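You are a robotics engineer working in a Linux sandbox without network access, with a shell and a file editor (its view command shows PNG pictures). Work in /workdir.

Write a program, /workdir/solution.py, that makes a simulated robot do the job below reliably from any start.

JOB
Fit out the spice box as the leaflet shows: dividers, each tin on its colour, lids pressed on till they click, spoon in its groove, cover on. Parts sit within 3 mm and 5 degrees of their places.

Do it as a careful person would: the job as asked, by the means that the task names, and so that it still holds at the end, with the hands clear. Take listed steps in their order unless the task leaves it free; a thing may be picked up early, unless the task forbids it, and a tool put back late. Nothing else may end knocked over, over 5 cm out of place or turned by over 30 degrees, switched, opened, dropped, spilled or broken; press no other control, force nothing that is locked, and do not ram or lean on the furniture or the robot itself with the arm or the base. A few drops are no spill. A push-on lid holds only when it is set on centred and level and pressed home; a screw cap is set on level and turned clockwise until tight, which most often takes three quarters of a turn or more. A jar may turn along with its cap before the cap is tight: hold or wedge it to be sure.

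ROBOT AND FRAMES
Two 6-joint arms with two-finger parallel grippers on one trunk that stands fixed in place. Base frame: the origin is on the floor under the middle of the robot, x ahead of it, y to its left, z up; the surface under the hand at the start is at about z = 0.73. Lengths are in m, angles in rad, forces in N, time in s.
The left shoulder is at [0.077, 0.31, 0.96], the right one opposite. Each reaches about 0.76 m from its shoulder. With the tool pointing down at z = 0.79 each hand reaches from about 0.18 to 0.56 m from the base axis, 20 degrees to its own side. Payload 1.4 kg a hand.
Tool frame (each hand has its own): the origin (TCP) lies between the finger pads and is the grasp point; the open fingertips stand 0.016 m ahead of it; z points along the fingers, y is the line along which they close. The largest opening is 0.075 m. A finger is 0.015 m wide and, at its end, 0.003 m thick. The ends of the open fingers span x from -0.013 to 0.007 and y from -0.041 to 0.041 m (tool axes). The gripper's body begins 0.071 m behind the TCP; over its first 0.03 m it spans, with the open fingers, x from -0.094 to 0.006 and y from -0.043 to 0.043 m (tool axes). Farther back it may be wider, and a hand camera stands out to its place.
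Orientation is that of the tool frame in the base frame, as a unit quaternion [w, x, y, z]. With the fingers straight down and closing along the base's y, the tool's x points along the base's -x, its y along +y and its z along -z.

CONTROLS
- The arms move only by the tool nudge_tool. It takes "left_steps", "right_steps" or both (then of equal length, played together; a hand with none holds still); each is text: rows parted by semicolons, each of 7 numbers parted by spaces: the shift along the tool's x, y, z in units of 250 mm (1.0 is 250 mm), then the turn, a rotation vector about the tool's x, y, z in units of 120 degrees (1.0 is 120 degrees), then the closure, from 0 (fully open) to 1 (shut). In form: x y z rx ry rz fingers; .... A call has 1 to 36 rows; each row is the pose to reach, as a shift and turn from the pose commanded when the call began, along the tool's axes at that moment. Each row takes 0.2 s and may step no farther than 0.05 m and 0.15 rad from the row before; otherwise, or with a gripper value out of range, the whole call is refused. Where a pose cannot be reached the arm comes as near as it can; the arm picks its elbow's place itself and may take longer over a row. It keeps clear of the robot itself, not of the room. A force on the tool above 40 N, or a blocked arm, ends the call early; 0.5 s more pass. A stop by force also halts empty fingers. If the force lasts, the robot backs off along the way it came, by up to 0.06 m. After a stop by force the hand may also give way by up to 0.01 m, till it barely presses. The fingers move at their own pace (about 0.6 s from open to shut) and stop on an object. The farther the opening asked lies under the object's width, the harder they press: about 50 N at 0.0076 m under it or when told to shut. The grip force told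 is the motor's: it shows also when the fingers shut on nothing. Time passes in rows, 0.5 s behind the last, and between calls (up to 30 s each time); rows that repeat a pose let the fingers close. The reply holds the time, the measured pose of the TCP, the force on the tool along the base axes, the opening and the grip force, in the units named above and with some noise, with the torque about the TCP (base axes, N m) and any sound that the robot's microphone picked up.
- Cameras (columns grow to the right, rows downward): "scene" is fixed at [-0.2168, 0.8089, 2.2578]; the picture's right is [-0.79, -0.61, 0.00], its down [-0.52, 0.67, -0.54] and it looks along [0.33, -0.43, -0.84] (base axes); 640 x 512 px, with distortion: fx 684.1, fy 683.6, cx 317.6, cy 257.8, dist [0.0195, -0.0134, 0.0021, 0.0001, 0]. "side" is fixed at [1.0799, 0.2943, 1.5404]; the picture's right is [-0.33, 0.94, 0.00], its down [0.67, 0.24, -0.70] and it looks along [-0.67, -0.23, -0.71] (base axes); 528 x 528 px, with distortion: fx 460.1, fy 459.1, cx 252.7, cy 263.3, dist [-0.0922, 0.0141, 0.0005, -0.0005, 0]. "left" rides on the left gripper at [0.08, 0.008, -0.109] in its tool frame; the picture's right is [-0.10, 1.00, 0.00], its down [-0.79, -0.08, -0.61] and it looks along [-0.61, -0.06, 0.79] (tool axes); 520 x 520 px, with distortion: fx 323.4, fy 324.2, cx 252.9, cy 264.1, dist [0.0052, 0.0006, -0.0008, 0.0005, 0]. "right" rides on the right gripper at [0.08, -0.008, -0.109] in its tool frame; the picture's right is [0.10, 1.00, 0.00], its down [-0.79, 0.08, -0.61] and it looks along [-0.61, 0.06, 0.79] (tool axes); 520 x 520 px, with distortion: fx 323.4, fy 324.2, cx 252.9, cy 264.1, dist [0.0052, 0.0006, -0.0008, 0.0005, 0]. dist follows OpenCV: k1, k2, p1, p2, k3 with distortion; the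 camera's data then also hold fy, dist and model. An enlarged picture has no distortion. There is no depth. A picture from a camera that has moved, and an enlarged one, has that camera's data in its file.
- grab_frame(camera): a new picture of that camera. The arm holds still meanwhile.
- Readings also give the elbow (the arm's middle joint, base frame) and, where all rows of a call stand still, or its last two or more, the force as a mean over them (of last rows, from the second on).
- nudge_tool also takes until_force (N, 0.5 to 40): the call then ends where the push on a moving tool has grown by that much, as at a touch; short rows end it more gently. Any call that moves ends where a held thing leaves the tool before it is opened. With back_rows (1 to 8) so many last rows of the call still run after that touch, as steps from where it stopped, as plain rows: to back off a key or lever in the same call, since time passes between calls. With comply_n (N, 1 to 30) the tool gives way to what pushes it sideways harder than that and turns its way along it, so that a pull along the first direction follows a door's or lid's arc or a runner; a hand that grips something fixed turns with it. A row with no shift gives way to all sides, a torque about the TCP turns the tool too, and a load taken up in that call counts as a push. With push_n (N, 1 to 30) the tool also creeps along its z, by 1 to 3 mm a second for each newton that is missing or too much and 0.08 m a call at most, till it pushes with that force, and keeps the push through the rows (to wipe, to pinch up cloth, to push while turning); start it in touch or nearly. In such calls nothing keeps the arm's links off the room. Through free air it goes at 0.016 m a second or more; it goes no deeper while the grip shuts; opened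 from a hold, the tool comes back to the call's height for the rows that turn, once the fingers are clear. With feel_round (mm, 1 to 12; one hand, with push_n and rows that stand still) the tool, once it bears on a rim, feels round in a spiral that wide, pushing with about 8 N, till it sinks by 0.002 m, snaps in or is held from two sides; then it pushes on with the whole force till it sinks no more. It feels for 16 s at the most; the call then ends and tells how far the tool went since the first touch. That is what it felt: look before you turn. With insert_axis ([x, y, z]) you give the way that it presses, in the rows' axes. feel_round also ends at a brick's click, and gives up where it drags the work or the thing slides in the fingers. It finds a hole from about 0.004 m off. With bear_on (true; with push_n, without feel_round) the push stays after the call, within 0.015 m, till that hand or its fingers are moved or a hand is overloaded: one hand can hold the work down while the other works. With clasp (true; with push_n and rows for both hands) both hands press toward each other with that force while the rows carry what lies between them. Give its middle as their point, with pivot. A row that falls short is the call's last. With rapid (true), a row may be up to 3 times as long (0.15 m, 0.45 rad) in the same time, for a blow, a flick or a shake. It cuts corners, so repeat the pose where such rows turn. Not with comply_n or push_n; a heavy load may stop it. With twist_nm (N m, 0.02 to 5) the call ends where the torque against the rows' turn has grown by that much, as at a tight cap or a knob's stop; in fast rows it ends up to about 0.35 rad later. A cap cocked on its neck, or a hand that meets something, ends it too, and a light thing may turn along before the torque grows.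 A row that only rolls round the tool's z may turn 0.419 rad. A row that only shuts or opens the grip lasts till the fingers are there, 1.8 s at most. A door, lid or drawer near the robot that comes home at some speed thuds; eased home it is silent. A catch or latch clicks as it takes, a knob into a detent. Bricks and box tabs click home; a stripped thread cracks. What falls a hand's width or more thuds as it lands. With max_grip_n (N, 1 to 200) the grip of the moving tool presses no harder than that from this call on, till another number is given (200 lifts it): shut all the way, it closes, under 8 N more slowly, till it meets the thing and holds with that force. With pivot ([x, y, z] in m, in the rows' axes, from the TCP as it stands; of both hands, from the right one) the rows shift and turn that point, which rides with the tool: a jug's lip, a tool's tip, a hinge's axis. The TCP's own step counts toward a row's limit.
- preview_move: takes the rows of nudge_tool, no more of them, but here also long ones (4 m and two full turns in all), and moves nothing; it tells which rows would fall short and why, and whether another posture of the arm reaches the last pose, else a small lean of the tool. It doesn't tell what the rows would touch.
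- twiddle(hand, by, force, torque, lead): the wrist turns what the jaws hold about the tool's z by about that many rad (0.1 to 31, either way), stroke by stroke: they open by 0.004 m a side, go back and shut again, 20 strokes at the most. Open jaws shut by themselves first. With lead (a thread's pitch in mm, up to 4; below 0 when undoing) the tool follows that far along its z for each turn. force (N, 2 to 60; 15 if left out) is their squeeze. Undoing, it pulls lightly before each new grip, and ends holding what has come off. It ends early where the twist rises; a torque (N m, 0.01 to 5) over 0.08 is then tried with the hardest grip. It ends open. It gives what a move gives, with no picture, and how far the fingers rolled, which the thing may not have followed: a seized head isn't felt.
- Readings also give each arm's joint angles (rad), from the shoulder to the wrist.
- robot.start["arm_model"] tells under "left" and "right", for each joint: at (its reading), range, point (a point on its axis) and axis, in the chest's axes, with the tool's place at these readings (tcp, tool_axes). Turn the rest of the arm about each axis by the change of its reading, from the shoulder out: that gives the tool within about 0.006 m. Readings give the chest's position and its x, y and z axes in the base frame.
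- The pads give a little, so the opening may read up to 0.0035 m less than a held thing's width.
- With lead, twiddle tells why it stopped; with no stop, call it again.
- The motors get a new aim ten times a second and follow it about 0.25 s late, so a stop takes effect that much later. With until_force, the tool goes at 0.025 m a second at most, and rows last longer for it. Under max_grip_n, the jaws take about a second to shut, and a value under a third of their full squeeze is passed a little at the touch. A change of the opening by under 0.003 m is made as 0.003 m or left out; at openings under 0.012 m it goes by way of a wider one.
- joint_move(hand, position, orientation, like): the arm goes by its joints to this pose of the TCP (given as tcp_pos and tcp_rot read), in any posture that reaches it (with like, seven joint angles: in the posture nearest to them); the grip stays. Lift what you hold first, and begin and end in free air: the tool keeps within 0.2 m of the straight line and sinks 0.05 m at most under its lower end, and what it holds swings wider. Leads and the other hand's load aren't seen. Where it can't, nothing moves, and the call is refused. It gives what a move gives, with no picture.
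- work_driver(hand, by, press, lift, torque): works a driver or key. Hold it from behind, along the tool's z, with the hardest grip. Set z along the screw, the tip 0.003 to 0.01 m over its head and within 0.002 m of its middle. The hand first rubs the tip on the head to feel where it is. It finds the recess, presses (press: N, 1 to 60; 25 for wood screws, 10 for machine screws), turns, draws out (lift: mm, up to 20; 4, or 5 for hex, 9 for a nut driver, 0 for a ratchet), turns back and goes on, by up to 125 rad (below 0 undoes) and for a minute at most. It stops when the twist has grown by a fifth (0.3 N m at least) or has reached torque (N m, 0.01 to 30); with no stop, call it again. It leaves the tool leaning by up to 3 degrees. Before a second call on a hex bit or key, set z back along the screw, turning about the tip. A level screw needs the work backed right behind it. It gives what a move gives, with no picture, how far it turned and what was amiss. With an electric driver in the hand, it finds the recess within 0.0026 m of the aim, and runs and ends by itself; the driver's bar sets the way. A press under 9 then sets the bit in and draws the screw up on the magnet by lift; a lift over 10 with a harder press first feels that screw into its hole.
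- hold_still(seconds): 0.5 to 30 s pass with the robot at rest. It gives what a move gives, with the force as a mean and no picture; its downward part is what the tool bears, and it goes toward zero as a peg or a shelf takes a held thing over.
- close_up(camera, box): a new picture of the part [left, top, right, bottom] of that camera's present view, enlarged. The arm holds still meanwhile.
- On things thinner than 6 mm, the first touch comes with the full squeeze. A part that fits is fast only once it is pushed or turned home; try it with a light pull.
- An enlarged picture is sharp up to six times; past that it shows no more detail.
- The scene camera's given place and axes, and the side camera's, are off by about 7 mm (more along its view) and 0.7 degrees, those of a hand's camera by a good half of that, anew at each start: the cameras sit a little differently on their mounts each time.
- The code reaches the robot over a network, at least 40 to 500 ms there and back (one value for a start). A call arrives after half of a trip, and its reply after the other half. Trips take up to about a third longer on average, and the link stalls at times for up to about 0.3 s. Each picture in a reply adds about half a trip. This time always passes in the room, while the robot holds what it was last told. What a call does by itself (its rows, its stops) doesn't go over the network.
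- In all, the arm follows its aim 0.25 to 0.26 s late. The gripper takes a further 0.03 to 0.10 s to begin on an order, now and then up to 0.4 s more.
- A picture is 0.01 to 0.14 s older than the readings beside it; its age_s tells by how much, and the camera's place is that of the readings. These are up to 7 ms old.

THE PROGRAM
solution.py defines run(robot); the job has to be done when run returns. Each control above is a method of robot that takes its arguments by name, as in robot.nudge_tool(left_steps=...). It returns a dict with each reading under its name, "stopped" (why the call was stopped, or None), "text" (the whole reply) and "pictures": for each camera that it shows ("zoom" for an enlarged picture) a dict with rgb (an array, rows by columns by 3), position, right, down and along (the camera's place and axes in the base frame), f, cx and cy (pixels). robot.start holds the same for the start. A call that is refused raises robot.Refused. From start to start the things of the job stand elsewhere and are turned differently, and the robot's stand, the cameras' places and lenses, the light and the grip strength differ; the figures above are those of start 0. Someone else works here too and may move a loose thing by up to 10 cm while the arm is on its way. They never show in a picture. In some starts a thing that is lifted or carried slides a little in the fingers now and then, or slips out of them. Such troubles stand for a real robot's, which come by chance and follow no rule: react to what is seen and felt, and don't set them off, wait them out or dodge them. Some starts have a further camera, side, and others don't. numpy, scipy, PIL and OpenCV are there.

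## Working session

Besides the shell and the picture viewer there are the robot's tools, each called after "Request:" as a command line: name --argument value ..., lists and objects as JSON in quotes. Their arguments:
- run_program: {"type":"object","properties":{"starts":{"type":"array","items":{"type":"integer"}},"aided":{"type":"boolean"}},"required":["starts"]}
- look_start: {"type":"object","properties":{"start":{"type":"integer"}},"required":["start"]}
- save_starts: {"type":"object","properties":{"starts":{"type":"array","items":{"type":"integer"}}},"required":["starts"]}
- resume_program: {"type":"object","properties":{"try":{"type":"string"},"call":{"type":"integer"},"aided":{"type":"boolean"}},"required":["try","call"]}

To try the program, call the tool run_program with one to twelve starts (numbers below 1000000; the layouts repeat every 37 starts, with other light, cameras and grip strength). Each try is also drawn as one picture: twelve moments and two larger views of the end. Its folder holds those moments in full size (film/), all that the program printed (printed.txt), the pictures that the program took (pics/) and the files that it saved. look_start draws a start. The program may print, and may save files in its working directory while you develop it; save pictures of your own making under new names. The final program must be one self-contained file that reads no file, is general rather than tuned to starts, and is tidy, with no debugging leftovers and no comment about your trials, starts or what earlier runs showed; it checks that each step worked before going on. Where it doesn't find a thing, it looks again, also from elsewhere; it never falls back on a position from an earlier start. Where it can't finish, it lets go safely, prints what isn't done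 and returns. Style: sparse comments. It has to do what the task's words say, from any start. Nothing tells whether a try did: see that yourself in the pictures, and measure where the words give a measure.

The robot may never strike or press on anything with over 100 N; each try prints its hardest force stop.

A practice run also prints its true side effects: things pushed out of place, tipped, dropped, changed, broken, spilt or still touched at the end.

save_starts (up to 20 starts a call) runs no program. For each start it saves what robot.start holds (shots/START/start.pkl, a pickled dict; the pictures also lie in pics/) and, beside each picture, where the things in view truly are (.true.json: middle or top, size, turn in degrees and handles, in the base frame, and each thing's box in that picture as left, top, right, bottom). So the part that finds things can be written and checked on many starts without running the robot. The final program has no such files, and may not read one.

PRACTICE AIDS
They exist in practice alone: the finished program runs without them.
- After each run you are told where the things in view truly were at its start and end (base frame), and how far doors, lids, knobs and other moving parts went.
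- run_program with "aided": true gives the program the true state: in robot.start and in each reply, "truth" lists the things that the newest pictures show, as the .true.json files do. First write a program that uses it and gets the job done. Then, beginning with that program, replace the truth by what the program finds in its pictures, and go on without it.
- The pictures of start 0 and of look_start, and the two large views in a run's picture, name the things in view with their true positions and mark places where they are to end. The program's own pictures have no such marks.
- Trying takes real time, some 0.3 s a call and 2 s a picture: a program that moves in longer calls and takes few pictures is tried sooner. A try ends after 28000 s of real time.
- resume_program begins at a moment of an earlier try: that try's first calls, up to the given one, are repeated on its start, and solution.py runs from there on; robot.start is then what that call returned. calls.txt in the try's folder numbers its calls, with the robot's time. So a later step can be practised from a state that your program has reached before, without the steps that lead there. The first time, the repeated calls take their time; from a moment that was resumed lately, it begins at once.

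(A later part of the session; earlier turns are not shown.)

```bash
cd /workdir && wc -l src/*.py && cat src/job.py
```

```text
   285 src/arm.py
    57 src/calib.py
   150 src/core.py
   107 src/find.py
   217 src/fit.py
   170 src/grasps.py
   108 src/hunt.py
   818 src/job.py
    80 src/kin.py
    14 src/main.py
    48 src/plan0.py
   176 src/shapes.py
   252 src/things.py
    53 src/tones.py
  2535 total
from calib import *  #dev
from grasps import *  #dev
from plan0 import *  #dev
from devkit import mm, note, snap  #dev

SAFE = TABLE + 0.17
RELAY = 1.2
RIM = 0.007
# The upward force that the motors' friction shows when the hand has come down through free air.
FRICTION = 2.5
FINE = (0.002, 0.0012, 0.0008)
# How far the box may be from where a picture should have it: the spread, and the range to search.
ELSEWHERE = [0.01, 0.01, 0.004, 0.012, 0.012, 0.05], [0.01, 0.01, 0, 0, 0, 0.05]
NUDGED = [0.004, 0.004, 0.0004, 0.003, 0.003, 0.03], [0.006, 0.006, 0, 0, 0, 0.04]
ASKEW = [0.01, 0.01, 0.01, 0.01, 0.01, 0.02], [0.012, 0.012, 0, 0, 0, 0.02]
STEADY = [0.001, 0.001, 0.0015, 0.003, 0.003, 0.003], [0.003, 0.003, 0.003, 0, 0, 0]
# The same for a thing in the pinch, from where it last lay there.
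FIRM = {"divider": ([0.0004, 0.0003, 0.0004, 0.004, 0.03, 0.003], [0.001, 0, 0.001, 0, 0.06, 0]),
        "spoon": ([0.001, 0.0003, 0.001, 0.2, 0.06, 0.003], [0.003, 0, 0.0018, 0, 0.08, 0])}
LOOSE = [0.004, 0.0006, 0.004, 0.006, 0.06, 0.005], [0.003, 0, 0.0048, 0, 0.08, 0]
ROLLED = [0.004, 0.0006, 0.002, 0.2, 0.06, 0.005], [0.008, 0, 0.003, 0, 0.08, 0]


def aloft(T):
    """T, moved up to the safe height and out from the robot's plate."""
    return frame(np.maximum(T[:3, 3], [0.25, -1, SAFE]), T[:3, :3])


def seated(X, gap=0.0055):
    """Whether the cover, at this pose from its seat, is down over the box's lip all round."""
    return apply(X, np.insert(oblong(-0.099, 0.099, -0.088, 0.088), 2, 0, 1))[:, 2].max() < gap


class Job:
    def __init__(self, robot):
        self.link = Link(robot)
        self.arms = [Arm(self.link, name) for name in ("left", "right")]
        self.world = World()
        self.bare = np.zeros((0, 2))
        self.trip = None
        for thing in self.world.parts:
            thing.grasps = grasps_for(thing)

    def other(self, arm):
        return self.arms[arm is self.arms[0]]

    # Looking round

    def survey(self):
        """Look over the table with both hands, learn the arms' errors from the box, and find the things."""
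        world, views, sightings = self.world, [], []

        def look(arm):
            view = arm.look()
            views.append(view)
            fit = sight_box(view)
            if fit:
                sightings.append((view, inv(view.T) @ fit.T, fit.info))
            return view

        def adjust():
            if not sightings:
                raise Trouble("the box was not found")
            view, seen, _ = max(sightings, key=lambda s: s[2][2, 2])
            T = view.T @ seen
            world.box.put(calibrate(self.arms, sightings, flat(*T[:2, 3], TABLE + FLOOR, yaw_of(T)))[0])
            for view in views:
                view.arm.place(view)

        def tour(arm, poses):
            seen = []
            for T in poses:
                try:
                    arm.move(T, rest=3)
                    seen.append(look(arm))
                except Trouble:
                    arm.slide(UP * 0.02)
                    arm.sync()
            return seen

        for arm in self.arms:
            find_mount(arm, [look(arm)])
        with contextlib.suppress(Trouble):
            self.arms[1].move(park_pose(self.arms[1]))
        for arm in self.arms:
            arm.closure = 1.0
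            tour(arm, [survey_pose(arm, *pose) for pose in SURVEY[arm.name]])
            adjust()
            arm.closure = 0.0
            find_mount(arm, tour(arm, calibration_poses(arm, world.box.T[:3, 3], 4)))
            self.park(arm)
        adjust()
        world.find_room(views)
        plan = Plan(views)
        for thing in [world.cover, world.rack, *sorted(world.tins, key=lambda t: t.colour == "black"),
                      *world.lids, world.spoon]:
            world.locate(thing, plan)
        note("survey", [f"{t.name[:3]}{t.sure * 100:.0f}" for t in world.things if hasattr(t, "sure")])  #dev
        self.bare = plan.bare()

    def find(self, thing):
        """Look for a thing anew: first round where it was last, then all over the table."""
        world, views = self.world, []
        centres = SEARCH if thing.last is None else [thing.last[:2, 3], *SEARCH]
        for k, centre in enumerate(np.insert(centres, 2, TABLE + 0.015, 1)):
            arm = self.nearest_arm(centre)
            arm.closure, arm.skew, pair = 1.0, np.eye(4), []
            self.park(self.other(arm))
            for T in lookouts(world, arm, centre):
                self.travel(arm, T)
                pair.append(arm.look())
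            views += pair
            near = k == 0 and thing.last is not None
            area = np.repeat(centre[:2], 2) + [-0.14, 0.14, -0.14, 0.14] if near else AREA
            sure = world.locate(thing, Plan(views, area)) if pair and thing.pattern else 0
            world.tried, first = [], sure  #dev
            if pair and thing in world.parts and (near or sure < 0.4):
                sure = world.hunt(thing, pair, centre) or sure * (sure > 0.3)
                self.hunted(thing, pair, centre)  #dev
            note(" find", thing.name, k, len(views), "%.2f %.2f" % (first, sure), thing.astray, "c", self.link.robot.count())  #dev
            if sure:
                return world.review(thing, pair)
            thing.put(None)
        thing.tries += 5
        raise Trouble(f"the {thing.name} was not found")

    def hunted(self, thing, views, centre):  #dev
        import pickle  #dev
        for score, worth, gap, T, fits in self.world.tried: note("   guess %.2f %.2f gap %.0f" % (score, worth, gap * 1e3), (T[:3, 3] - UP * TABLE) * 1e3, "tilt %.0f" % np.degrees(np.arccos(T[2, 2])), *["%.2f/%d" % (f.support, f.count) for f in fits])  #dev
        if self.world.tried: snap(self, max(self.world.tried, key=lambda t: t[1])[4])  #dev
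        pickle.dump((self.link.robot.count(), self.world.things.index(thing), centre, thing.last, [(v.T, v.tool, v.opening, v.blocked.astype(bool)) for v in views], [t.T for t in self.world.things]), open("hunt.pkl", "ab"))  #dev

    # Moving about

    def park(self, arm):
        """Take an arm out of the way; what it holds stays upright."""
        arm.skew, T = np.eye(4), park_pose(arm)
        if arm.holding:
            now = arm.true(arm.aim)
            turn = np.arctan2(*(T[:2, 3] - arm.chain.base)[::-1]) - np.arctan2(*(now[:2, 3] - arm.chain.base)[::-1])
            T = arm.nearest(frame(T[:3, 3] + [0.03, 0, -0.05], rot(UP * turn) @ now[:3, :3]))
        if np.linalg.norm(arm.true(arm.aim)[:3, 3] - T[:3, 3]) > 0.02:
            self.travel(arm, T)

    def watch(self, trip):
        """Have the idle arm look at the box from its own side, and not along a divider."""
        arm, centre, seat = self.other(trip.arm), trip.box.T[:3, 3], trip.box.T @ trip.seat
        T, aside = (watch_pose(arm, eye, centre) for eye in WATCH[arm.name])
        usual, other = (abs(unit(eye[:2] - seat[:2, 3]) @ seat[:2, 1]) for eye in WATCH[arm.name])
        free = np.linalg.norm(aside[:2, 3] - centre[:2]) > 0.2 and self.world.headroom(aside) > 0.03
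        if trip.thing.kind == "divider" and usual < min(0.4, other - 0.1) and free and arm.reaches(aside, 0.05):
            T = aside
            note("  watch aside %.2f %.2f" % (usual, other))  #dev
        if np.linalg.norm(untwist(inv(arm.true(arm.aim)) @ T)) > 0.08:
            arm.closure, arm.skew = 0.0, np.eye(4)
            self.travel(arm, T)

    def travel(self, arm, T):
        """To T by way of the safe height, round the leaflet."""
        start = arm.true(arm.aim)
        path = arm.route(start, T)
        if np.linalg.norm(T[:2, 3] - start[:2, 3]) > 0.04 or np.linalg.norm(untwist(inv(start) @ T)[3:]) > 0.3:
            A, B = (arm.nearest(aloft(P)) for P in (start, T))
            level = arm.route(A, B)
            for pull in (0.0, 0.04, 0.08, 0.12, 0.16):
                bow = np.sin(np.pi * np.arange(1, len(level)) / len(level)) ** 0.5
                path = [arm.nearest(aloft(flat(-pull * b, 0) @ P)) for b, P in zip(bow, level[:-1])] + [B]
                if min(self.world.headroom(P) for P in path) > min(0.015, *map(self.world.headroom, (A, B))) - 0.002:
                    break
            path = arm.route(start, A) + path + arm.route(B, T)
        arm.follow(path + [T] * 2)
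        arm.sync()
        if np.linalg.norm(arm.pose()[:3, 3] - T[:3, 3]) > 0.025:
            raise Trouble(f"the {arm.name} arm does not get to its place")

    # Planning

    def efforts(self, thing, T, tight, before=(None, None)):
        return [efforts(self.world, arm, thing, thing.grasps, T, tight, b) for arm, b in zip(self.arms, before)]

    def cheapest(self, thing, picks, places, care=1.0):
        return min((Trip(arm, thing, thing.grasps, a, b, care) for arm, a, b in zip(self.arms, picks, places)),
                   key=lambda t: t.cost)

    def nearest_arm(self, point):
        return min((arm for arm in self.arms if not arm.holding), key=lambda a: np.linalg.norm(a.chain.base - point[:2]))

    def plan(self, thing, errand=None):
        """The next trip: to the thing's seat or its errand, or to a spot on the table from where that is easier."""
        world, box = self.world, self.world.box
        inside = thing.kind != "cover" and np.linalg.norm(world.offset(thing)[:3, 3]) < 0.009
        picks, places = self.efforts(thing, thing.T, inside), self.efforts(thing, box.T @ thing.seat, True)
        if errand:
            places = [[best_stroke(world, arm, errand, g.T)[:2] if g.T[0, 3] < -0.05 and g.T[0, 2] > 0.6 else (np.inf, None)
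                       for g in thing.grasps] for arm in self.arms]
        trip = self.cheapest(thing, picks, picks if inside else places)
        if thing.astray and thing.kind in ("tin", "lid") and thing.T[2, 2] < 0.9:
            righting = self.righting(thing)
            if righting.cost + RELAY < trip.cost:
                return righting
        trip.final, trip.inside, trip.errand, total = True, inside, errand, trip.cost
        if total > RELAY + 0.2 and thing.kind != "divider" and not inside:
            for spot in self.spots(thing):
                rest = RELAY + self.cheapest(thing, self.efforts(thing, spot, False, places), places).cost
                if rest < total:
                    first = self.cheapest(thing, picks, self.efforts(thing, spot, True, picks), 0.4)
                    if first.cost + rest < total:
                        trip, total = first, first.cost + rest
        far = not np.isfinite(total) or trip.grasp.lean > 0.6 and thing.tries > 3
        if thing.kind == "lid" and far and not inside and not world.spoon.done:
            if world.spoon.T is None:
                self.find(world.spoon)
            with contextlib.suppress(Trouble):
                return self.plan(world.spoon, thing)
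        if not np.isfinite(trip.cost):
            world.lose(world.rack if thing in world.rack.riders else thing)
            raise Trouble(f"the {thing.name} is out of reach")
        turn = yaw_of(inv(box.T @ thing.seat) @ trip.target)
        if len(thing.symmetry) < 3:
            turn = min(thing.symmetry, key=lambda yaw: abs(wrap(yaw - turn)))
        trip.box, trip.seat = box, thing.seat @ flat(0, 0, 0, turn)
        return trip

    def righting(self, thing):
        """The trip that stands a toppled thing up again on the table."""
        grasps, trips = righting_grasps(thing), []
        for arm in self.arms:
            picks = efforts(self.world, arm, thing, grasps, thing.T, False)
            trips += [Trip(arm, thing, grasps, picks, efforts(self.world, arm, thing, grasps, spot, True, picks))
                      for spot in self.spots(thing) or [flat(*thing.T[:2, 3], TABLE)]]
        return min(trips, key=lambda trip: trip.cost)

    def spots(self, thing):
        """Free places on the table where a thing can be put down, handy for both arms."""
        world = self.world
        xy = lattice((0.2, -0.25), (0.55, 0.45), 0.01)
        bare = cKDTree(self.bare)
        xy = xy[[bare.query(p + disc(thing.radius + 0.006, 0.008))[0].max() < 0.005 for p in xy]]
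        gap = world.distance(np.column_stack([xy, np.full(len(xy), TABLE + 0.004)]), world.others(thing))
        xy, chosen = xy[gap > thing.radius + 0.02], []
        for wish in ((0.33, 0.02), (0.38, -0.06), (0.33, 0.12), (0.42, 0.0)) if len(xy) else ():
            p = xy[np.argmin(np.linalg.norm(xy - wish, axis=1))]
            if all(np.linalg.norm(p - c) > 0.02 for c in chosen):
                chosen.append(p)
        return [flat(*p, TABLE, yaw) for p in chosen for yaw in (turns(6) if len(thing.symmetry) < 3 else [0])]

    def pair_lids(self):
        """Give each tin the lid that is easiest to bring to it."""
        world = self.world
        seats = [tin.seat @ flat(0, 0, NECK) for tin in world.tins]
        places = [self.efforts(world.lids[0], world.box.T @ seat, True) for seat in seats]
        costs = np.zeros((len(seats), len(seats)))
        for i, lid in enumerate(world.lids):
            if lid.T is not None:
                picks = self.efforts(lid, lid.T, False)
                costs[i] = [min(self.cheapest(lid, picks, p).cost, 4) for p in places]
        for lid, k in zip(world.lids, linear_sum_assignment(costs)[1]):
            lid.tin, lid.seat, lid.name = world.tins[k], seats[k], f"lid of the {world.tins[k].name}"
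        world.parts[9:15] = sorted(world.lids, key=lambda lid: 1 if lid.T is None else lid.T[0, 3])

    # Taking and leaving

    def sight(self, trip, within, views=()):
        """Place anew the thing that the hand is about to take; returns the tool's pose for the grasp."""
        world, thing = self.world, trip.thing
        view, turn = trip.arm.look(), inv(thing.stand(thing.T)) @ trip.source
        if thing in world.rack.riders and within > 0.01:
            fit = world.fit(world.rack, world.rack.T, view, 0.02)
            note(" rack %.2f/%d" % (fit.support, fit.count), mm(untwist(inv(world.rack.T) @ fit.T)))  #dev
            if fit.support < 0.5:
                raise Missing(world.rack)
            world.rack.put(fit.T)
        if thing.kind == "divider":
            fit = Fit([view], thing.shape, thing.T, [0.002, 0.001, 0.0005, 0.003, 0.002, 0.005],
                      world.around(thing, thing.T), [0.003, 0.002, 0, 0, 0, 0], (0.002, 0.001))
        elif views:
            fit = world.fit(thing, thing.T, view, 0.018)
            note(" one %.2f/%d" % (fit.support, fit.count), mm(untwist(inv(thing.T) @ fit.T)))  #dev
            fit = Fit([view, *views], thing.shape, upright(fit.T, True), [0.01, 0.01, 0.01, 0.2, 0.2, 0.1],
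                      world.around(thing, thing.T), [0.01, 0, 0.013, 0, 0.27, 0])
        else:
            fit = world.fit(thing, thing.T, view, within)
< truncated lines 299-529 >
...p.T @ trip.held)), "|" + self.said, "| F", trip.arm.reading("wrist_force")[2], "c", self.link.robot.count())  #dev
        self.record(trip, "obs", X, fit)  #dev
        return X

    def record(self, trip, tag, X, fit):  #dev
        import pickle  #dev
        pickle.dump((tag, self.link.robot.count(), trip.thing.name, trip.arm.name, trip.seat, X, self.world.box.T, fit.support, [(v.T, v.tool) for v in trip.views], {t.name: (inv(self.world.box.T) @ t.T, t.done) for t in self.world.box.load()[1:]}), open("rec.pkl", "ab"))  #dev

    def refit(self, trip, thing):
        """Place anew a thing that stands level in the box."""
        world = self.world
        scene = world.scene(thing, thing.tin)
        if trip.arm.holding:
            scene.append((trip.thing.shape, trip.views[0].tool @ trip.held))
        fit = Fit(trip.views, thing.shape, thing.T, [0.002, 0.002, 0.0001, 0.001, 0.001, 0.001], scene,
                  [0.003, 0.003, 0, 0, 0, 0], FINE, 0.03)
        if fit.count > 40 and fit.support > 0.45:
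            world.stow(thing, frame(np.r_[fit.T[:2, 3], thing.T[2, 3]], thing.T[:3, :3]))
        self.said += " %.2f/%d:%.1f,%.1f" % (fit.support, fit.count, *(world.offset(thing)[:2, 3] * 1000))  #dev

    def check(self, trip):
        """See where the thing has come to rest, and whether the tins still stand in their places."""
        world, thing = self.world, trip.thing
        if thing is world.cover:
            X = self.see_cover(trip)
            world.stow(thing, world.box.T @ trip.seat @ X)
            thing.done = seated(X, 0.003) and world.placed(thing)
            return
        guess = inv(world.box.T) @ thing.T
        views = self.views(trip)
        fit = Fit(views, thing.shape, world.box.T @ guess,
                  [0.005, 0.005, 0.005, 0.03, 0.03, 0.05 if len(thing.symmetry) < 3 else 0.001],
                  world.scene(thing), [0.004, 0.004, 0.004, 0, 0, 0], FINE, 0.03)
        X = inv(world.box.T @ trip.seat) @ fit.T
        snap(self, self.debug + [fit])  #dev
        note("  rests", mm(untwist(X)), "| %.2f/%d" % (fit.support, fit.count), "|" + self.said, "c", self.link.robot.count())  #dev
        self.record(trip, "rests", X, fit)  #dev
        if fit.support < 0.25:
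            raise Missing(thing)
        level = X[2, 3] < 0.002 and tilt_of(X) < 0.06
        thing.fast = thing.fast and X[2, 3] < 0.004
        world.stow(thing, world.box.T @ trip.seat @ (flat(*X[:2, 3], 0, yaw_of(X)) if level else X))
        self.said = "   self/others"  #dev
        if level:
            self.refit(trip, thing)
        thing.done = level and world.placed(thing) and (thing.kind != "lid" or thing.fast)
        for tin in world.tins:
            top = tin.load()[-1]
            if top.done and top is not thing and tin is not thing.tin:
                self.refit(trip, top)
                top.done = world.placed(top)
        note(self.said)  #dev

    # Setting things in

    def hover(self, trip, height):
        if not trip.inside:
            self.travel(trip.arm, trip.arm.nearest(trip.goal(height)))
        self.watch(trip)
        trip.bias = np.zeros(3)
        return self.observe(trip, True)

    def sway(self, trip, X, rows, sizes):
        """Bring the held thing slowly toward a pose from its seat, while the wrist sways it."""
        arm = trip.arm
        way = untwist(inv(arm.aim) @ arm.order(trip.goal(0, frame(trip.bias) @ X)))
        arm.wiggle([arm.aim @ twist(way * min(1, k / (rows - 4))) for k in range(1, rows + 1)],
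                   trip.held[:3, 3], trip.box.T @ trip.seat, sizes)
        return self.observe(trip)

    def lower(self, trip, X, rows=14, sizes=(0.003, 0.003, 0.012)):
        """Sway down to a pose in free air, and learn how far the arm trails."""
        seen = self.sway(trip, X, rows, sizes)
        trip.bias -= [0.7, 0.7, 0.9] * np.clip(seen[:3, 3] - X[:3, 3], -0.006, 0.006)
        trip.bias = np.clip(trip.bias, [-0.008, -0.008, -0.005], 0.008)
        return seen

    def settle(self, trip, X):
        """From X, bring the held thing or the fingertips onto its seat or just over it, as near the middle as may be."""
        for attempt in range(7):
            least = max(-apply(inv(trip.held), FINGER[2:5])[:, 2].min(), 0)
            gap = X[2, 3] - least
            near = np.hypot(*X[:2, 3]) < 0.0013 + 0.0002 * attempt and abs(yaw_of(X)) < 0.04
            if gap < 0.002 and near or gap > 0.007 and attempt > 1 or attempt == 6:
                break
            if gap < 0.005:
                trip.arm.slide(UP * (trip.goal(least + 0.006)[2, 3] - trip.arm.true(trip.arm.aim)[2, 3]), 0.003)
            X = self.lower(trip, flat(0, 0, least + 0.0004))
        if gap > 0.004:
            raise Trouble(f"the {trip.thing.name} does not go down onto its seat")

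    def set_divider(self, trip):
        """Feel for the slots with the divider's foot, then shake it down."""
        arm, half, bias, stalls = trip.arm, trip.thing.radius, np.zeros(3), 0
        X = self.hover(trip, 0.05)
        if not trip.inside:
            arm.descend(trip.goal(0.031), 0.012)
            X = self.observe(trip)
        for step in range(14):
            target, foot, height = trip.box.T @ trip.seat, trip.held[:3, 3], X[2, 3]
            ends = height + half * X[2, 0] * np.array([-1, 1])
            if ends.max() < 0.0012 or stalls and height < 0.004:
                return
            if stalls > 1:
                break
            entered = ends.max() < 0.0268 and (abs(X[1, 3]) < 0.003 or height < 0.02)
            if entered:
                way = untwist(inv(arm.aim) @ arm.order(trip.goal(max(height - 0.012, -0.005))))
                arm.wiggle([arm.aim @ twist(way * min(1, k / 9)) for k in range(1, 13)], foot, target, [0.002, 0.002, 0.012])
            else:
                bias -= 0.6 * np.r_[X[:2, 3], yaw_of(X)]
                pitch = np.clip(untwist(X)[4], -0.02, 0.02) * (ends.min() < 0.0265)
                T = trip.goal(0.029 - half * abs(pitch), flat(*bias[:2], 0, bias[2]) @ frame(R=rot([0, pitch, 0])))
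                arm.wiggle([arm.order(raised(arm.lag(T), -0.007 * min(1, k / 24))) for k in range(1, 31)],
                           foot, target, [0.0025, 0.005, 0.026])
            X = self.observe(trip)
            stalls += entered and height - X[2, 3] < 0.002
        raise Trouble(f"the {trip.thing.name} does not go into its slots")

    def set_tin(self, trip):
        X = self.hover(trip, 0.06)
        if not trip.inside:
            self.lower(trip, flat(0, 0, 0.036))
            X = self.lower(trip, flat(0, 0, 0.008), 18)
        self.settle(trip, X)

    def hook(self, trip):
        """Tip the lid a little, so that its low edge finds its way round the tin's neck."""
        arm, tin, seat = trip.arm, trip.thing.tin, trip.box.T @ trip.seat
        inward = np.r_[seat[:2, :2].T @ unit(arm.chain.base - seat[:2, 3]), 0]
        tilt = frame(R=rot(0.07 * np.cross(UP, inward)))
        for attempt in range(5):
            self.refit(trip, tin)
            note("   tin", self.said.split()[-1])  #dev
            over = flat(*(inv(trip.box.T @ trip.seat) @ tin.T)[:2, 3]) @ frame(0.0012 * inward) @ tilt
            arm.move(trip.goal(0.02, over), 0.01, 0)
            self.lower(trip, raised(over, 0.011), 14, (0.004, 0.004, 0))
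            X = self.sway(trip, raised(over, 0.003), 28, (0.004, 0.004, 0))
            if X[2, 3] < RIM - 0.0014:
                return
            arm.slide(UP * 0.025)
            self.observe(trip)
        raise Trouble(f"the {trip.thing.name} does not go on")

    def press(self, trip, limit):
        """Press straight down on the held thing until it clicks, then ease off."""
        arm, force = trip.arm, 0
        rest = arm.aim
        for more in (10, 7, 4, 3, 3, 3, 3, 3):
            arm.send([arm.pressing(rest, trip.held[:3, 3], force + more * k / 6) for k in range(1, 7)])
            force += more
            note("  push", force, arm.reading("wrist_force"), self.link.sounds)  #dev
            if self.clicked() or np.linalg.norm(arm.reading("wrist_force")) > limit:
                break
        arm.send([arm.pressing(rest, trip.held[:3, 3], f) for f in np.linspace(force, 0, 12)])

    def clicked(self):
        return "snap" in self.link.sounds or "click" in self.link.sounds

    def pull(self, trip):
        """Lift the lid a little, and see whether its tin comes along."""
        tin = trip.thing.tin
        self.lower(trip, flat(0, 0, 0.011))
        lid = trip.views[0].tool @ trip.held
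        scene = self.world.scene(tin) + [(trip.thing.shape, lid)]
        along, left = (Fit(trip.views, tin.shape, T, [0.002, 0.002, 0.0005, 0.01, 0.01, 0.001], scene,
                           [0.003, 0.003, 0, 0, 0, 0], (0.001, 0.0008), 0.03) for T in (lid @ flat(0, 0, -NECK), tin.T))
        note("   pull %.2f/%d %.2f/%d" % (along.support, along.count, left.support, left.count))  #dev
        return along.support > left.support

    def set_lid(self, trip):
        lid = trip.thing
        X = self.hover(trip, 0.04)
        self.link.sounds = ""
        if X[2, 3] > RIM - 0.0014 and not lid.fast:
            self.hook(trip)
        for limit in () if lid.fast else (28, 32):
            if not self.clicked():
                self.sway(trip, flat(0, 0, 0.001), 16, (0.004, 0.004, 0))
                self.press(trip, limit)
        lid.fast = lid.fast or self.clicked() or self.pull(trip)
        if not lid.fast:
            raise Trouble(f"the {lid.name} does not click")
        self.settle(trip, self.observe(trip))

    def set_spoon(self, trip):
        X = self.hover(trip, 0.06)
        if not trip.inside:
            self.lower(trip, flat(0, 0, 0.026))
            X = self.lower(trip, flat(0, 0, 0.012))
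        self.settle(trip, X)

    def set_cover(self, trip):
        """Hook one corner of the cover over the box's lip, draw it against the lip, and let the rest down."""
        arm, box = trip.arm, self.world.box
        if np.linalg.norm(arm.pose()[:2, 3] - box.T[:2, 3]) < 0.15:
            self.park(arm)
        self.watch(trip)
        self.said, self.debug = "", []  #dev
        view = self.overview(trip)
        self.align(view, self.see_box(trip, view, ASKEW[0], ASKEW[1]), True)
        self.hover(trip, 0.06)
        self.see_box(trip, trip.views[0], [0.001] * 3 + [0.002] * 3, None)
        note("  box", self.said)  #dev
        for corner in np.array([[1, 1, 0], [-1, 1, 0]] * 2) @ trip.seat[:3, :3]:
            tilt = frame(R=rot(0.06 * np.cross(UP, corner)))
            for height in (0.042, 0.026):
                self.lower(trip, frame(0.003 * corner + UP * height) @ tilt)
            for height in (0.0085, 0.005, 0.002):
                X = self.sway(trip, frame(0.003 * corner + UP * height) @ tilt, 14, (0.002, 0.002, 0.008))
                if apply(X, corner * [0.0995, 0.08775, 0])[2] < 0.0045:
                    break
            self.sway(trip, frame(-0.006 * corner + UP * height) @ tilt, 14, (0.002, 0.002, 0.012))
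            X = self.sway(trip, frame(-0.005 * corner + UP * 0.001), 30, (0.002, 0.002, 0.015))
            if not seated(X):
                X = self.sway(trip, frame(-0.002 * corner - UP * 0.001), 20, (0.004, 0.004, 0.02))
            if seated(X):
                return
            arm.slide(UP * 0.03)
            self.observe(trip)
        raise Trouble("the cover does not go on")

    # The job

    def step(self, thing):
        """One trip with a thing, or the rest of it."""
        world = self.world
        for lost in (world.box, world.rack if thing in world.rack.riders else thing):
            if lost.T is None and not (lost is thing and self.holding()):
                self.find(lost)
        if not self.holding():
            self.trip = None
            self.trip = trip = self.plan(thing)
            note(trip.thing.name, trip.arm.name, "inside" if trip.inside else "rake" if trip.errand else "final" if trip.final else "relay", "cost %.2f lean %.0f" % (trip.cost, np.degrees(trip.grasp.lean)), "bend %.2f %.2f" % tuple(trip.arm.chain.bend(trip.arm.posture(T @ trip.grasp.T)) for T in (trip.source, trip.target)), "t", self.link.last["t"], "call", self.link.robot.count())  #dev
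            self.pick(trip)
        trip, thing = self.trip, self.trip.thing
        if trip.errand:
            return self.rake(trip)
        if not trip.final:
            return self.put_down(trip)
        if trip.faults > 2 and not (trip.inside or thing.fast or thing.kind == "divider"):
            return self.shed(trip)
        getattr(self, "set_" + thing.kind)(trip)
        self.let_go(trip)
        self.check(trip)

    def holding(self):
        return any(arm.holding for arm in self.arms)

    def recover(self, trouble):
        """Draw the working hand back after something has gone wrong."""
        trip = self.trip
        if isinstance(trouble, Missing):
            self.world.lose(trouble.thing)
        if trip is None:
            return
        arm = trip.arm
        trip.faults += 1
        if not arm.holding:
            self.world.mishaps.append(trip.source @ trip.grasp.T)
        if arm.holding and arm.reading("opening") < arm.holding:
            trip.thing.put(arm.pose() @ trip.held)
            self.world.lose(trip.thing)
            arm.holding = 0
        for _ in range(4) if not trip.inside or not arm.holding else ():
            try:
                arm.slide(UP * np.clip(TABLE + 0.13 - arm.pose()[2, 3], 0.002, 0.1), 0.005)
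                return arm.sync()
            except Trouble:
                continue

    def leave(self):
        """Set down whatever is still held, and take both hands clear."""
        if self.holding():
            with contextlib.suppress(Trouble):
                self.shed(self.trip)
        for arm in self.arms:
            with contextlib.suppress(Trouble):
                self.park(arm)

    def work(self):
        world = self.world
        try:
            if world.box.tries: raise StopIteration  #dev
            world.box.tries = 1  #dev
            self.draw_box()
        except StopIteration: pass  #dev
        except Trouble as trouble:
            self.recover(trouble)
        while world.todo():
            thing = world.todo()[0]
            if self.holding():
                thing = self.trip.thing
            if thing.kind == "lid" and thing.tin is None:
                self.pair_lids()
            thing.tries += 1
            if thing.tries > 14:
                raise Trouble(f"the {thing.name} could not be put in its place")
            try:
                self.step(thing)
            except Trouble as trouble:
                note("TROUBLE", trouble, "c", self.link.robot.count())  #dev
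                self.recover(trouble)
                if thing.kind == "lid" and self.trip is None:
                    world.parts[9:15] = sorted(world.parts[9:15], key=lambda lid: lid is thing)
            self.after(thing)  #dev
```

```bash
cd /workdir && sed -n 236,475p src/job.py
```

```text
        xy = lattice((0.2, -0.25), (0.55, 0.45), 0.01)
        bare = cKDTree(self.bare)
        xy = xy[[bare.query(p + disc(thing.radius + 0.006, 0.008))[0].max() < 0.005 for p in xy]]
        gap = world.distance(np.column_stack([xy, np.full(len(xy), TABLE + 0.004)]), world.others(thing))
        xy, chosen = xy[gap > thing.radius + 0.02], []
        for wish in ((0.33, 0.02), (0.38, -0.06), (0.33, 0.12), (0.42, 0.0)) if len(xy) else ():
            p = xy[np.argmin(np.linalg.norm(xy - wish, axis=1))]
            if all(np.linalg.norm(p - c) > 0.02 for c in chosen):
                chosen.append(p)
        return [flat(*p, TABLE, yaw) for p in chosen for yaw in (turns(6) if len(thing.symmetry) < 3 else [0])]

    def pair_lids(self):
        """Give each tin the lid that is easiest to bring to it."""
        world = self.world
        seats = [tin.seat @ flat(0, 0, NECK) for tin in world.tins]
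        places = [self.efforts(world.lids[0], world.box.T @ seat, True) for seat in seats]
        costs = np.zeros((len(seats), len(seats)))
        for i, lid in enumerate(world.lids):
            if lid.T is not None:
                picks = self.efforts(lid, lid.T, False)
                costs[i] = [min(self.cheapest(lid, picks, p).cost, 4) for p in places]
        for lid, k in zip(world.lids, linear_sum_assignment(costs)[1]):
            lid.tin, lid.seat, lid.name = world.tins[k], seats[k], f"lid of the {world.tins[k].name}"
        world.parts[9:15] = sorted(world.lids, key=lambda lid: 1 if lid.T is None else lid.T[0, 3])

    # Taking and leaving

    def sight(self, trip, within, views=()):
        """Place anew the thing that the hand is about to take; returns the tool's pose for the grasp."""
        world, thing = self.world, trip.thing
        view, turn = trip.arm.look(), inv(thing.stand(thing.T)) @ trip.source
        if thing in world.rack.riders and within > 0.01:
            fit = world.fit(world.rack, world.rack.T, view, 0.02)
            note(" rack %.2f/%d" % (fit.support, fit.count), mm(untwist(inv(world.rack.T) @ fit.T)))  #dev
            if fit.support < 0.5:
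                raise Missing(world.rack)
            world.rack.put(fit.T)
        if thing.kind == "divider":
            fit = Fit([view], thing.shape, thing.T, [0.002, 0.001, 0.0005, 0.003, 0.002, 0.005],
                      world.around(thing, thing.T), [0.003, 0.002, 0, 0, 0, 0], (0.002, 0.001))
        elif views:
            fit = world.fit(thing, thing.T, view, 0.018)
            note(" one %.2f/%d" % (fit.support, fit.count), mm(untwist(inv(thing.T) @ fit.T)))  #dev
            fit = Fit([view, *views], thing.shape, upright(fit.T, True), [0.01, 0.01, 0.01, 0.2, 0.2, 0.1],
                      world.around(thing, thing.T), [0.01, 0, 0.013, 0, 0.27, 0])
        else:
            fit = world.fit(thing, thing.T, view, within)
        note(" seen %.2f/%d" % (fit.support, fit.count), mm(untwist(inv(thing.T) @ fit.T)), "z %.1f" % ((fit.T[2, 3] - TABLE) * 1e3), "c", self.link.robot.count())  #dev
        snap(self, [fit])  #dev
        if fit.support > (0.3 if thing.kind == "divider" else 0.4):
            thing.put(fit.T)
        elif within > 0.01 or fit.sought > 25:
            raise Missing(world.rack if thing in world.rack.riders else thing)
        trip.source = thing.stand(thing.T) @ turn
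        return trip.source @ trip.grasp.T

    def side_views(self, arm, T):
        """Pictures from both sides of the tool's pose T, which tell how high a thing lies."""
        views = []
        for side in (0.05, -0.05):
            P = raised(T @ flat(0, side), 0.03)
            points, room = hand_points(0.02)
            if arm.reaches(P) and self.world.clearance(apply(P, points), room) > 0.01:
                self.travel(arm, P) if not views else arm.move(P, 0.02, 3)
                views.append(arm.look())
        return views

    def opening(self, trip, T):
        """The opening that leaves the fingers the most room, both to the thing and to what stands around."""
        def room(opening):
            P, margin = hand_points(round(opening, 4))
            outside = self.world.clearance(apply(T, P), margin, trip.thing) + 0.0015
            return min(outside, (opening - trip.grasp.width) / 2) + 0.05 * opening
        return max(np.linspace(trip.grasp.wide, trip.grasp.loose, 4), key=room)

    def reach(self, trip):
        """Bring the fingers down to the thing after a look from above; returns the pose that they aim at."""
        arm, T, mate = trip.arm, trip.source @ trip.grasp.T, self.other(trip.arm)
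        if min(np.linalg.norm(mate.pose()[:2, 3] - P[:2, 3]) for P in (T, trip.target)) < 0.27 or mate.pose()[2, 3] < 0.96:
            self.park(mate)
        height = max(0.03, TABLE + 0.075 - T[2, 3])
        arm.closure, arm.skew = 1 - self.opening(trip, T) / OPEN, np.eye(4)
        over = arm.nearest(raised(T, height))
        views = self.side_views(arm, over) if trip.thing.kind == "spoon" and not trip.inside else []
        arm.move(over, 0.02, 3) if views else self.travel(arm, over)
        T = self.sight(trip, 0.012, views)
        arm.descend(raised(T, -0.002), height - 0.006)
        return T

    def approach(self, trip):
        """Bring the fingers exactly to their place at the thing; returns that pose and by how much they miss it."""
        arm = trip.arm
        self.reach(trip)
        T = self.sight(trip, 0.004)
        note(" down", "%.1f" % ((arm.pose() - T)[2, 3] * 1e3), arm.reading("wrist_force"))  #dev
        push = arm.reading("wrist_force")[2] - FRICTION
        if push > 2:
            high = apply(arm.pose(), TIP)[2] > max(apply(T, TIP)[2] + 0.003, TABLE + 0.008)
            if high and push > (5.5 if trip.thing.kind == "spoon" else 12):
                raise Trouble(f"a finger stands on something beside the {trip.thing.name}")
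            arm.slide(UP * (0.005 + push / 2000), 0.002)
        n = self.link.robot.count()  #dev
        miss = arm.trim(T, [0, 0, 0.01], 0.0013, np.inf if push > 2 else 0.0015)
        note(" trim", self.link.robot.count() - n, mm(miss))  #dev
        return T, miss

    def draw(self, arm, thing, hold):
        """Draw a thing nearer over the table, with the shut fingers or with what they hold."""
        cost, T, legs = best_stroke(self.world, arm, thing, hold)
        note(" draw", thing.name, arm.name, "cost %.2f" % cost, "r %.3f" % arm.span(thing.T), None if legs is None else legs[-1] * 1e3)  #dev
        if not np.isfinite(cost):
            raise Trouble(f"the {thing.name} cannot be drawn nearer")
        trip = Trip(arm, thing, [Grasp(inv(thing.T) @ T)], [(cost, thing.T)], [(0, frame(legs[-1]) @ thing.T)])
        self.trip = self.trip or trip
        tip = apply(self.reach(trip), TIP)
        def peek(tag):  #dev
            if thing.kind != "lid": return  #dev
            view = arm.look(); fit = self.world.fit(thing, thing.T, view, 0.025)  #dev
            sp = Fit([view], self.world.spoon.shape, arm.pose() @ inv(hold), [1e-5] * 6); snap(self, [sp, fit])  #dev
            note("  peek", tag, "%.2f" % fit.support, "lid in spoon frame", (hold @ inv(arm.pose()) @ fit.T)[:3, 3] * 1e3, "moved", mm(untwist(inv(T0) @ fit.T)), "c", self.link.robot.count())  #dev
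        T0 = thing.T; peek("down")  #dev
        start, lead, way = arm.true(arm.aim), np.zeros(3), unit(legs[-1])
        for k, shift in enumerate([*legs, *[legs[-1]] * 3]):
            arm.move(frame(shift + lead) @ start, 0.003, 0)
            miss = tip + shift - apply(arm.pose(), TIP)
            note("   miss", miss * 1e3, arm.reading("wrist_force"))  #dev
            if k >= len(legs) - 1 and miss @ way < 0.003:
                break
            lead += 0.7 * np.clip(miss, [-0.012, -0.012, -0.004], [0.012, 0.012, 0.004])
        thing.put(frame(legs[-1] * .85) @ thing.T); peek("end"); thing.put(T0)  #dev
        arm.move(frame(-0.005 * way) @ arm.pose(), rest=1)
        arm.move(raised(arm.pose(), 0.05), 0.008)
        thing.put(frame(legs[-1] - 0.008 * way) @ thing.T)
        self.world.lose(thing)

    def draw_box(self):
        """Draw the box a little nearer if it stands at the end of the arms' reach."""
        world, box = self.world, self.world.box
        places = [self.efforts(d, box.T @ d.seat, True) for d in world.dividers]
        if max(self.cheapest(d, p, p).cost for d, p in zip(world.dividers, places)) > 4:
            self.draw(self.nearest_arm(box.T[:3, 3]), box, np.eye(4))

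    def rake(self, trip):
        """Rake a lid that lies out of reach nearer with the spoon, and put the spoon down again."""
        lid, trip.errand, trip.faults = trip.errand, None, 3
        self.draw(trip.arm, lid, inv(trip.held))
        self.shed(trip)

    def pick(self, trip):
        world, arm, thing, grasp = self.world, trip.arm, trip.thing, trip.grasp
        T, miss = self.approach(trip)
        if np.hypot(*miss[:2]) > 0.005 or miss[2] < -0.008:
            raise Trouble(f"the fingers do not get to the {thing.name}")
        if thing.kind == "spoon" and (miss[2] < -0.0015 or apply(T, TIP)[2] < TABLE + 0.005):
            arm.slide(-UP * (0.003 + max(-miss[2], 0)), 0.001)
        trip.held = inv(arm.pose()) @ trip.source
        trip.held[1, 3] = 0
        arm.grip(0)
        note(" grip", arm.reading("opening"), arm.reading("grip_force"))  #dev
        if abs(arm.reading("opening") + 0.001 - grasp.width) > 0.0035:
            arm.grip(self.opening(trip, T))
            raise Missing(world.rack if thing in world.rack.riders else thing)
        if thing.kind in ("tin", "lid") and not (trip.inside or thing.astray):
            self.bare = np.vstack([self.bare, disc(0.035, 0.004) + thing.T[:2, 3]])
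        world.take(thing)
        arm.holding = max(grasp.width - 0.005, 0.0015)
        if not trip.inside:
            arm.slide(UP * 0.02, 0.005)

    def let_go(self, trip):
        arm, T = trip.arm, trip.arm.pose()
        trip.thing.put(T @ trip.held)
        arm.holding = 0
        arm.grip(self.opening(trip, T))
        arm.slide(UP * max(0.035, TABLE + 0.095 - T[2, 3]), 0.006)
        arm.sync()

    def put_down(self, trip):
        arm, thing = trip.arm, trip.thing
        goal, arm.skew = trip.target @ inv(trip.held), np.eye(4)
        self.travel(arm, arm.nearest(raised(goal, 0.055)))
        arm.descend(raised(goal, -0.004), 0.03)
        self.let_go(trip)
        thing.put(flat(*thing.T[:2, 3], TABLE, yaw_of(thing.T)))

    def shed(self, trip):
        """Put the held thing down on the table, where it was taken if there is no better spot."""
        ways = [(efforts(self.world, trip.arm, trip.thing, [trip.grasp], spot, True)[0]) for spot in self.spots(trip.thing)]
        trip.target = min(ways + [(9, trip.source)], key=lambda way: way[0])[1]
        self.put_down(trip)

    # Watching the work in the box

    def overview(self, trip):
        """A picture of the box from the hand that watches."""
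        arm = trip.arm
        view = self.other(arm).zoom(apply(self.world.box.T, lattice((-0.105, -0.11, -0.01), (0.105, 0.075, 0.06), 0.1)))
        for part in gripper_parts(arm.reading("opening")):
            view.block(apply(arm.pose(), part), 0.005)
        return view

    def see_box(self, trip, view, sigma, search):
        """The box's pose according to this view."""
        world, box = self.world, self.world.box
        fixed = [divider for divider in world.dividers if divider.done]
        scene = world.scene(box, *fixed)
        if trip.arm.holding:
            scene.append((trip.thing.shape, trip.arm.pose() @ trip.held))
        shape = Group([(box.shape, np.eye(4))] + [(divider.shape, divider.seat) for divider in fixed])
        fit = Fit([view], shape, box.T, sigma, scene, search)
        self.said += " %.2f/%d " % (fit.support, fit.count) + mm(untwist(inv(box.T) @ fit.T))  #dev
        self.debug.append(fit)  #dev
        if fit.support < 0.3:
            note(self.said); snap(self, self.debug)  #dev
            raise Missing(box)
        return fit.T

    def align(self, view, seen, lasting):
        """Set a view right in which the box was seen at this pose."""
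        shift = self.world.box.T @ inv(seen)
        view.T, view.tool = shift @ view.T, shift @ view.tool
        if lasting:
            view.arm.skew = shift @ view.arm.skew

    def views(self, trip, anew=False):
        """A picture from the working hand and one from the other, each set right by the box.

        At first the working hand tells where the box stands; after that the still one tells how it moves.
        """
        self.said, self.debug = "", []  #dev
        box, own, far = self.world.box, trip.arm.look(), self.overview(trip)
        first, second = (own, far) if anew else (far, own)
        seen = self.see_box(trip, first, *(ELSEWHERE if anew else NUDGED))
        box.put(upright(frame(np.r_[seen[:2, 3], box.T[2, 3]], seen[:3, :3])))
        self.align(first, seen, anew)
        self.align(second, self.see_box(trip, second, *(ASKEW if anew else STEADY)), True)
        trip.views = own, far
        return own, far

    def see_cover(self, trip):
```

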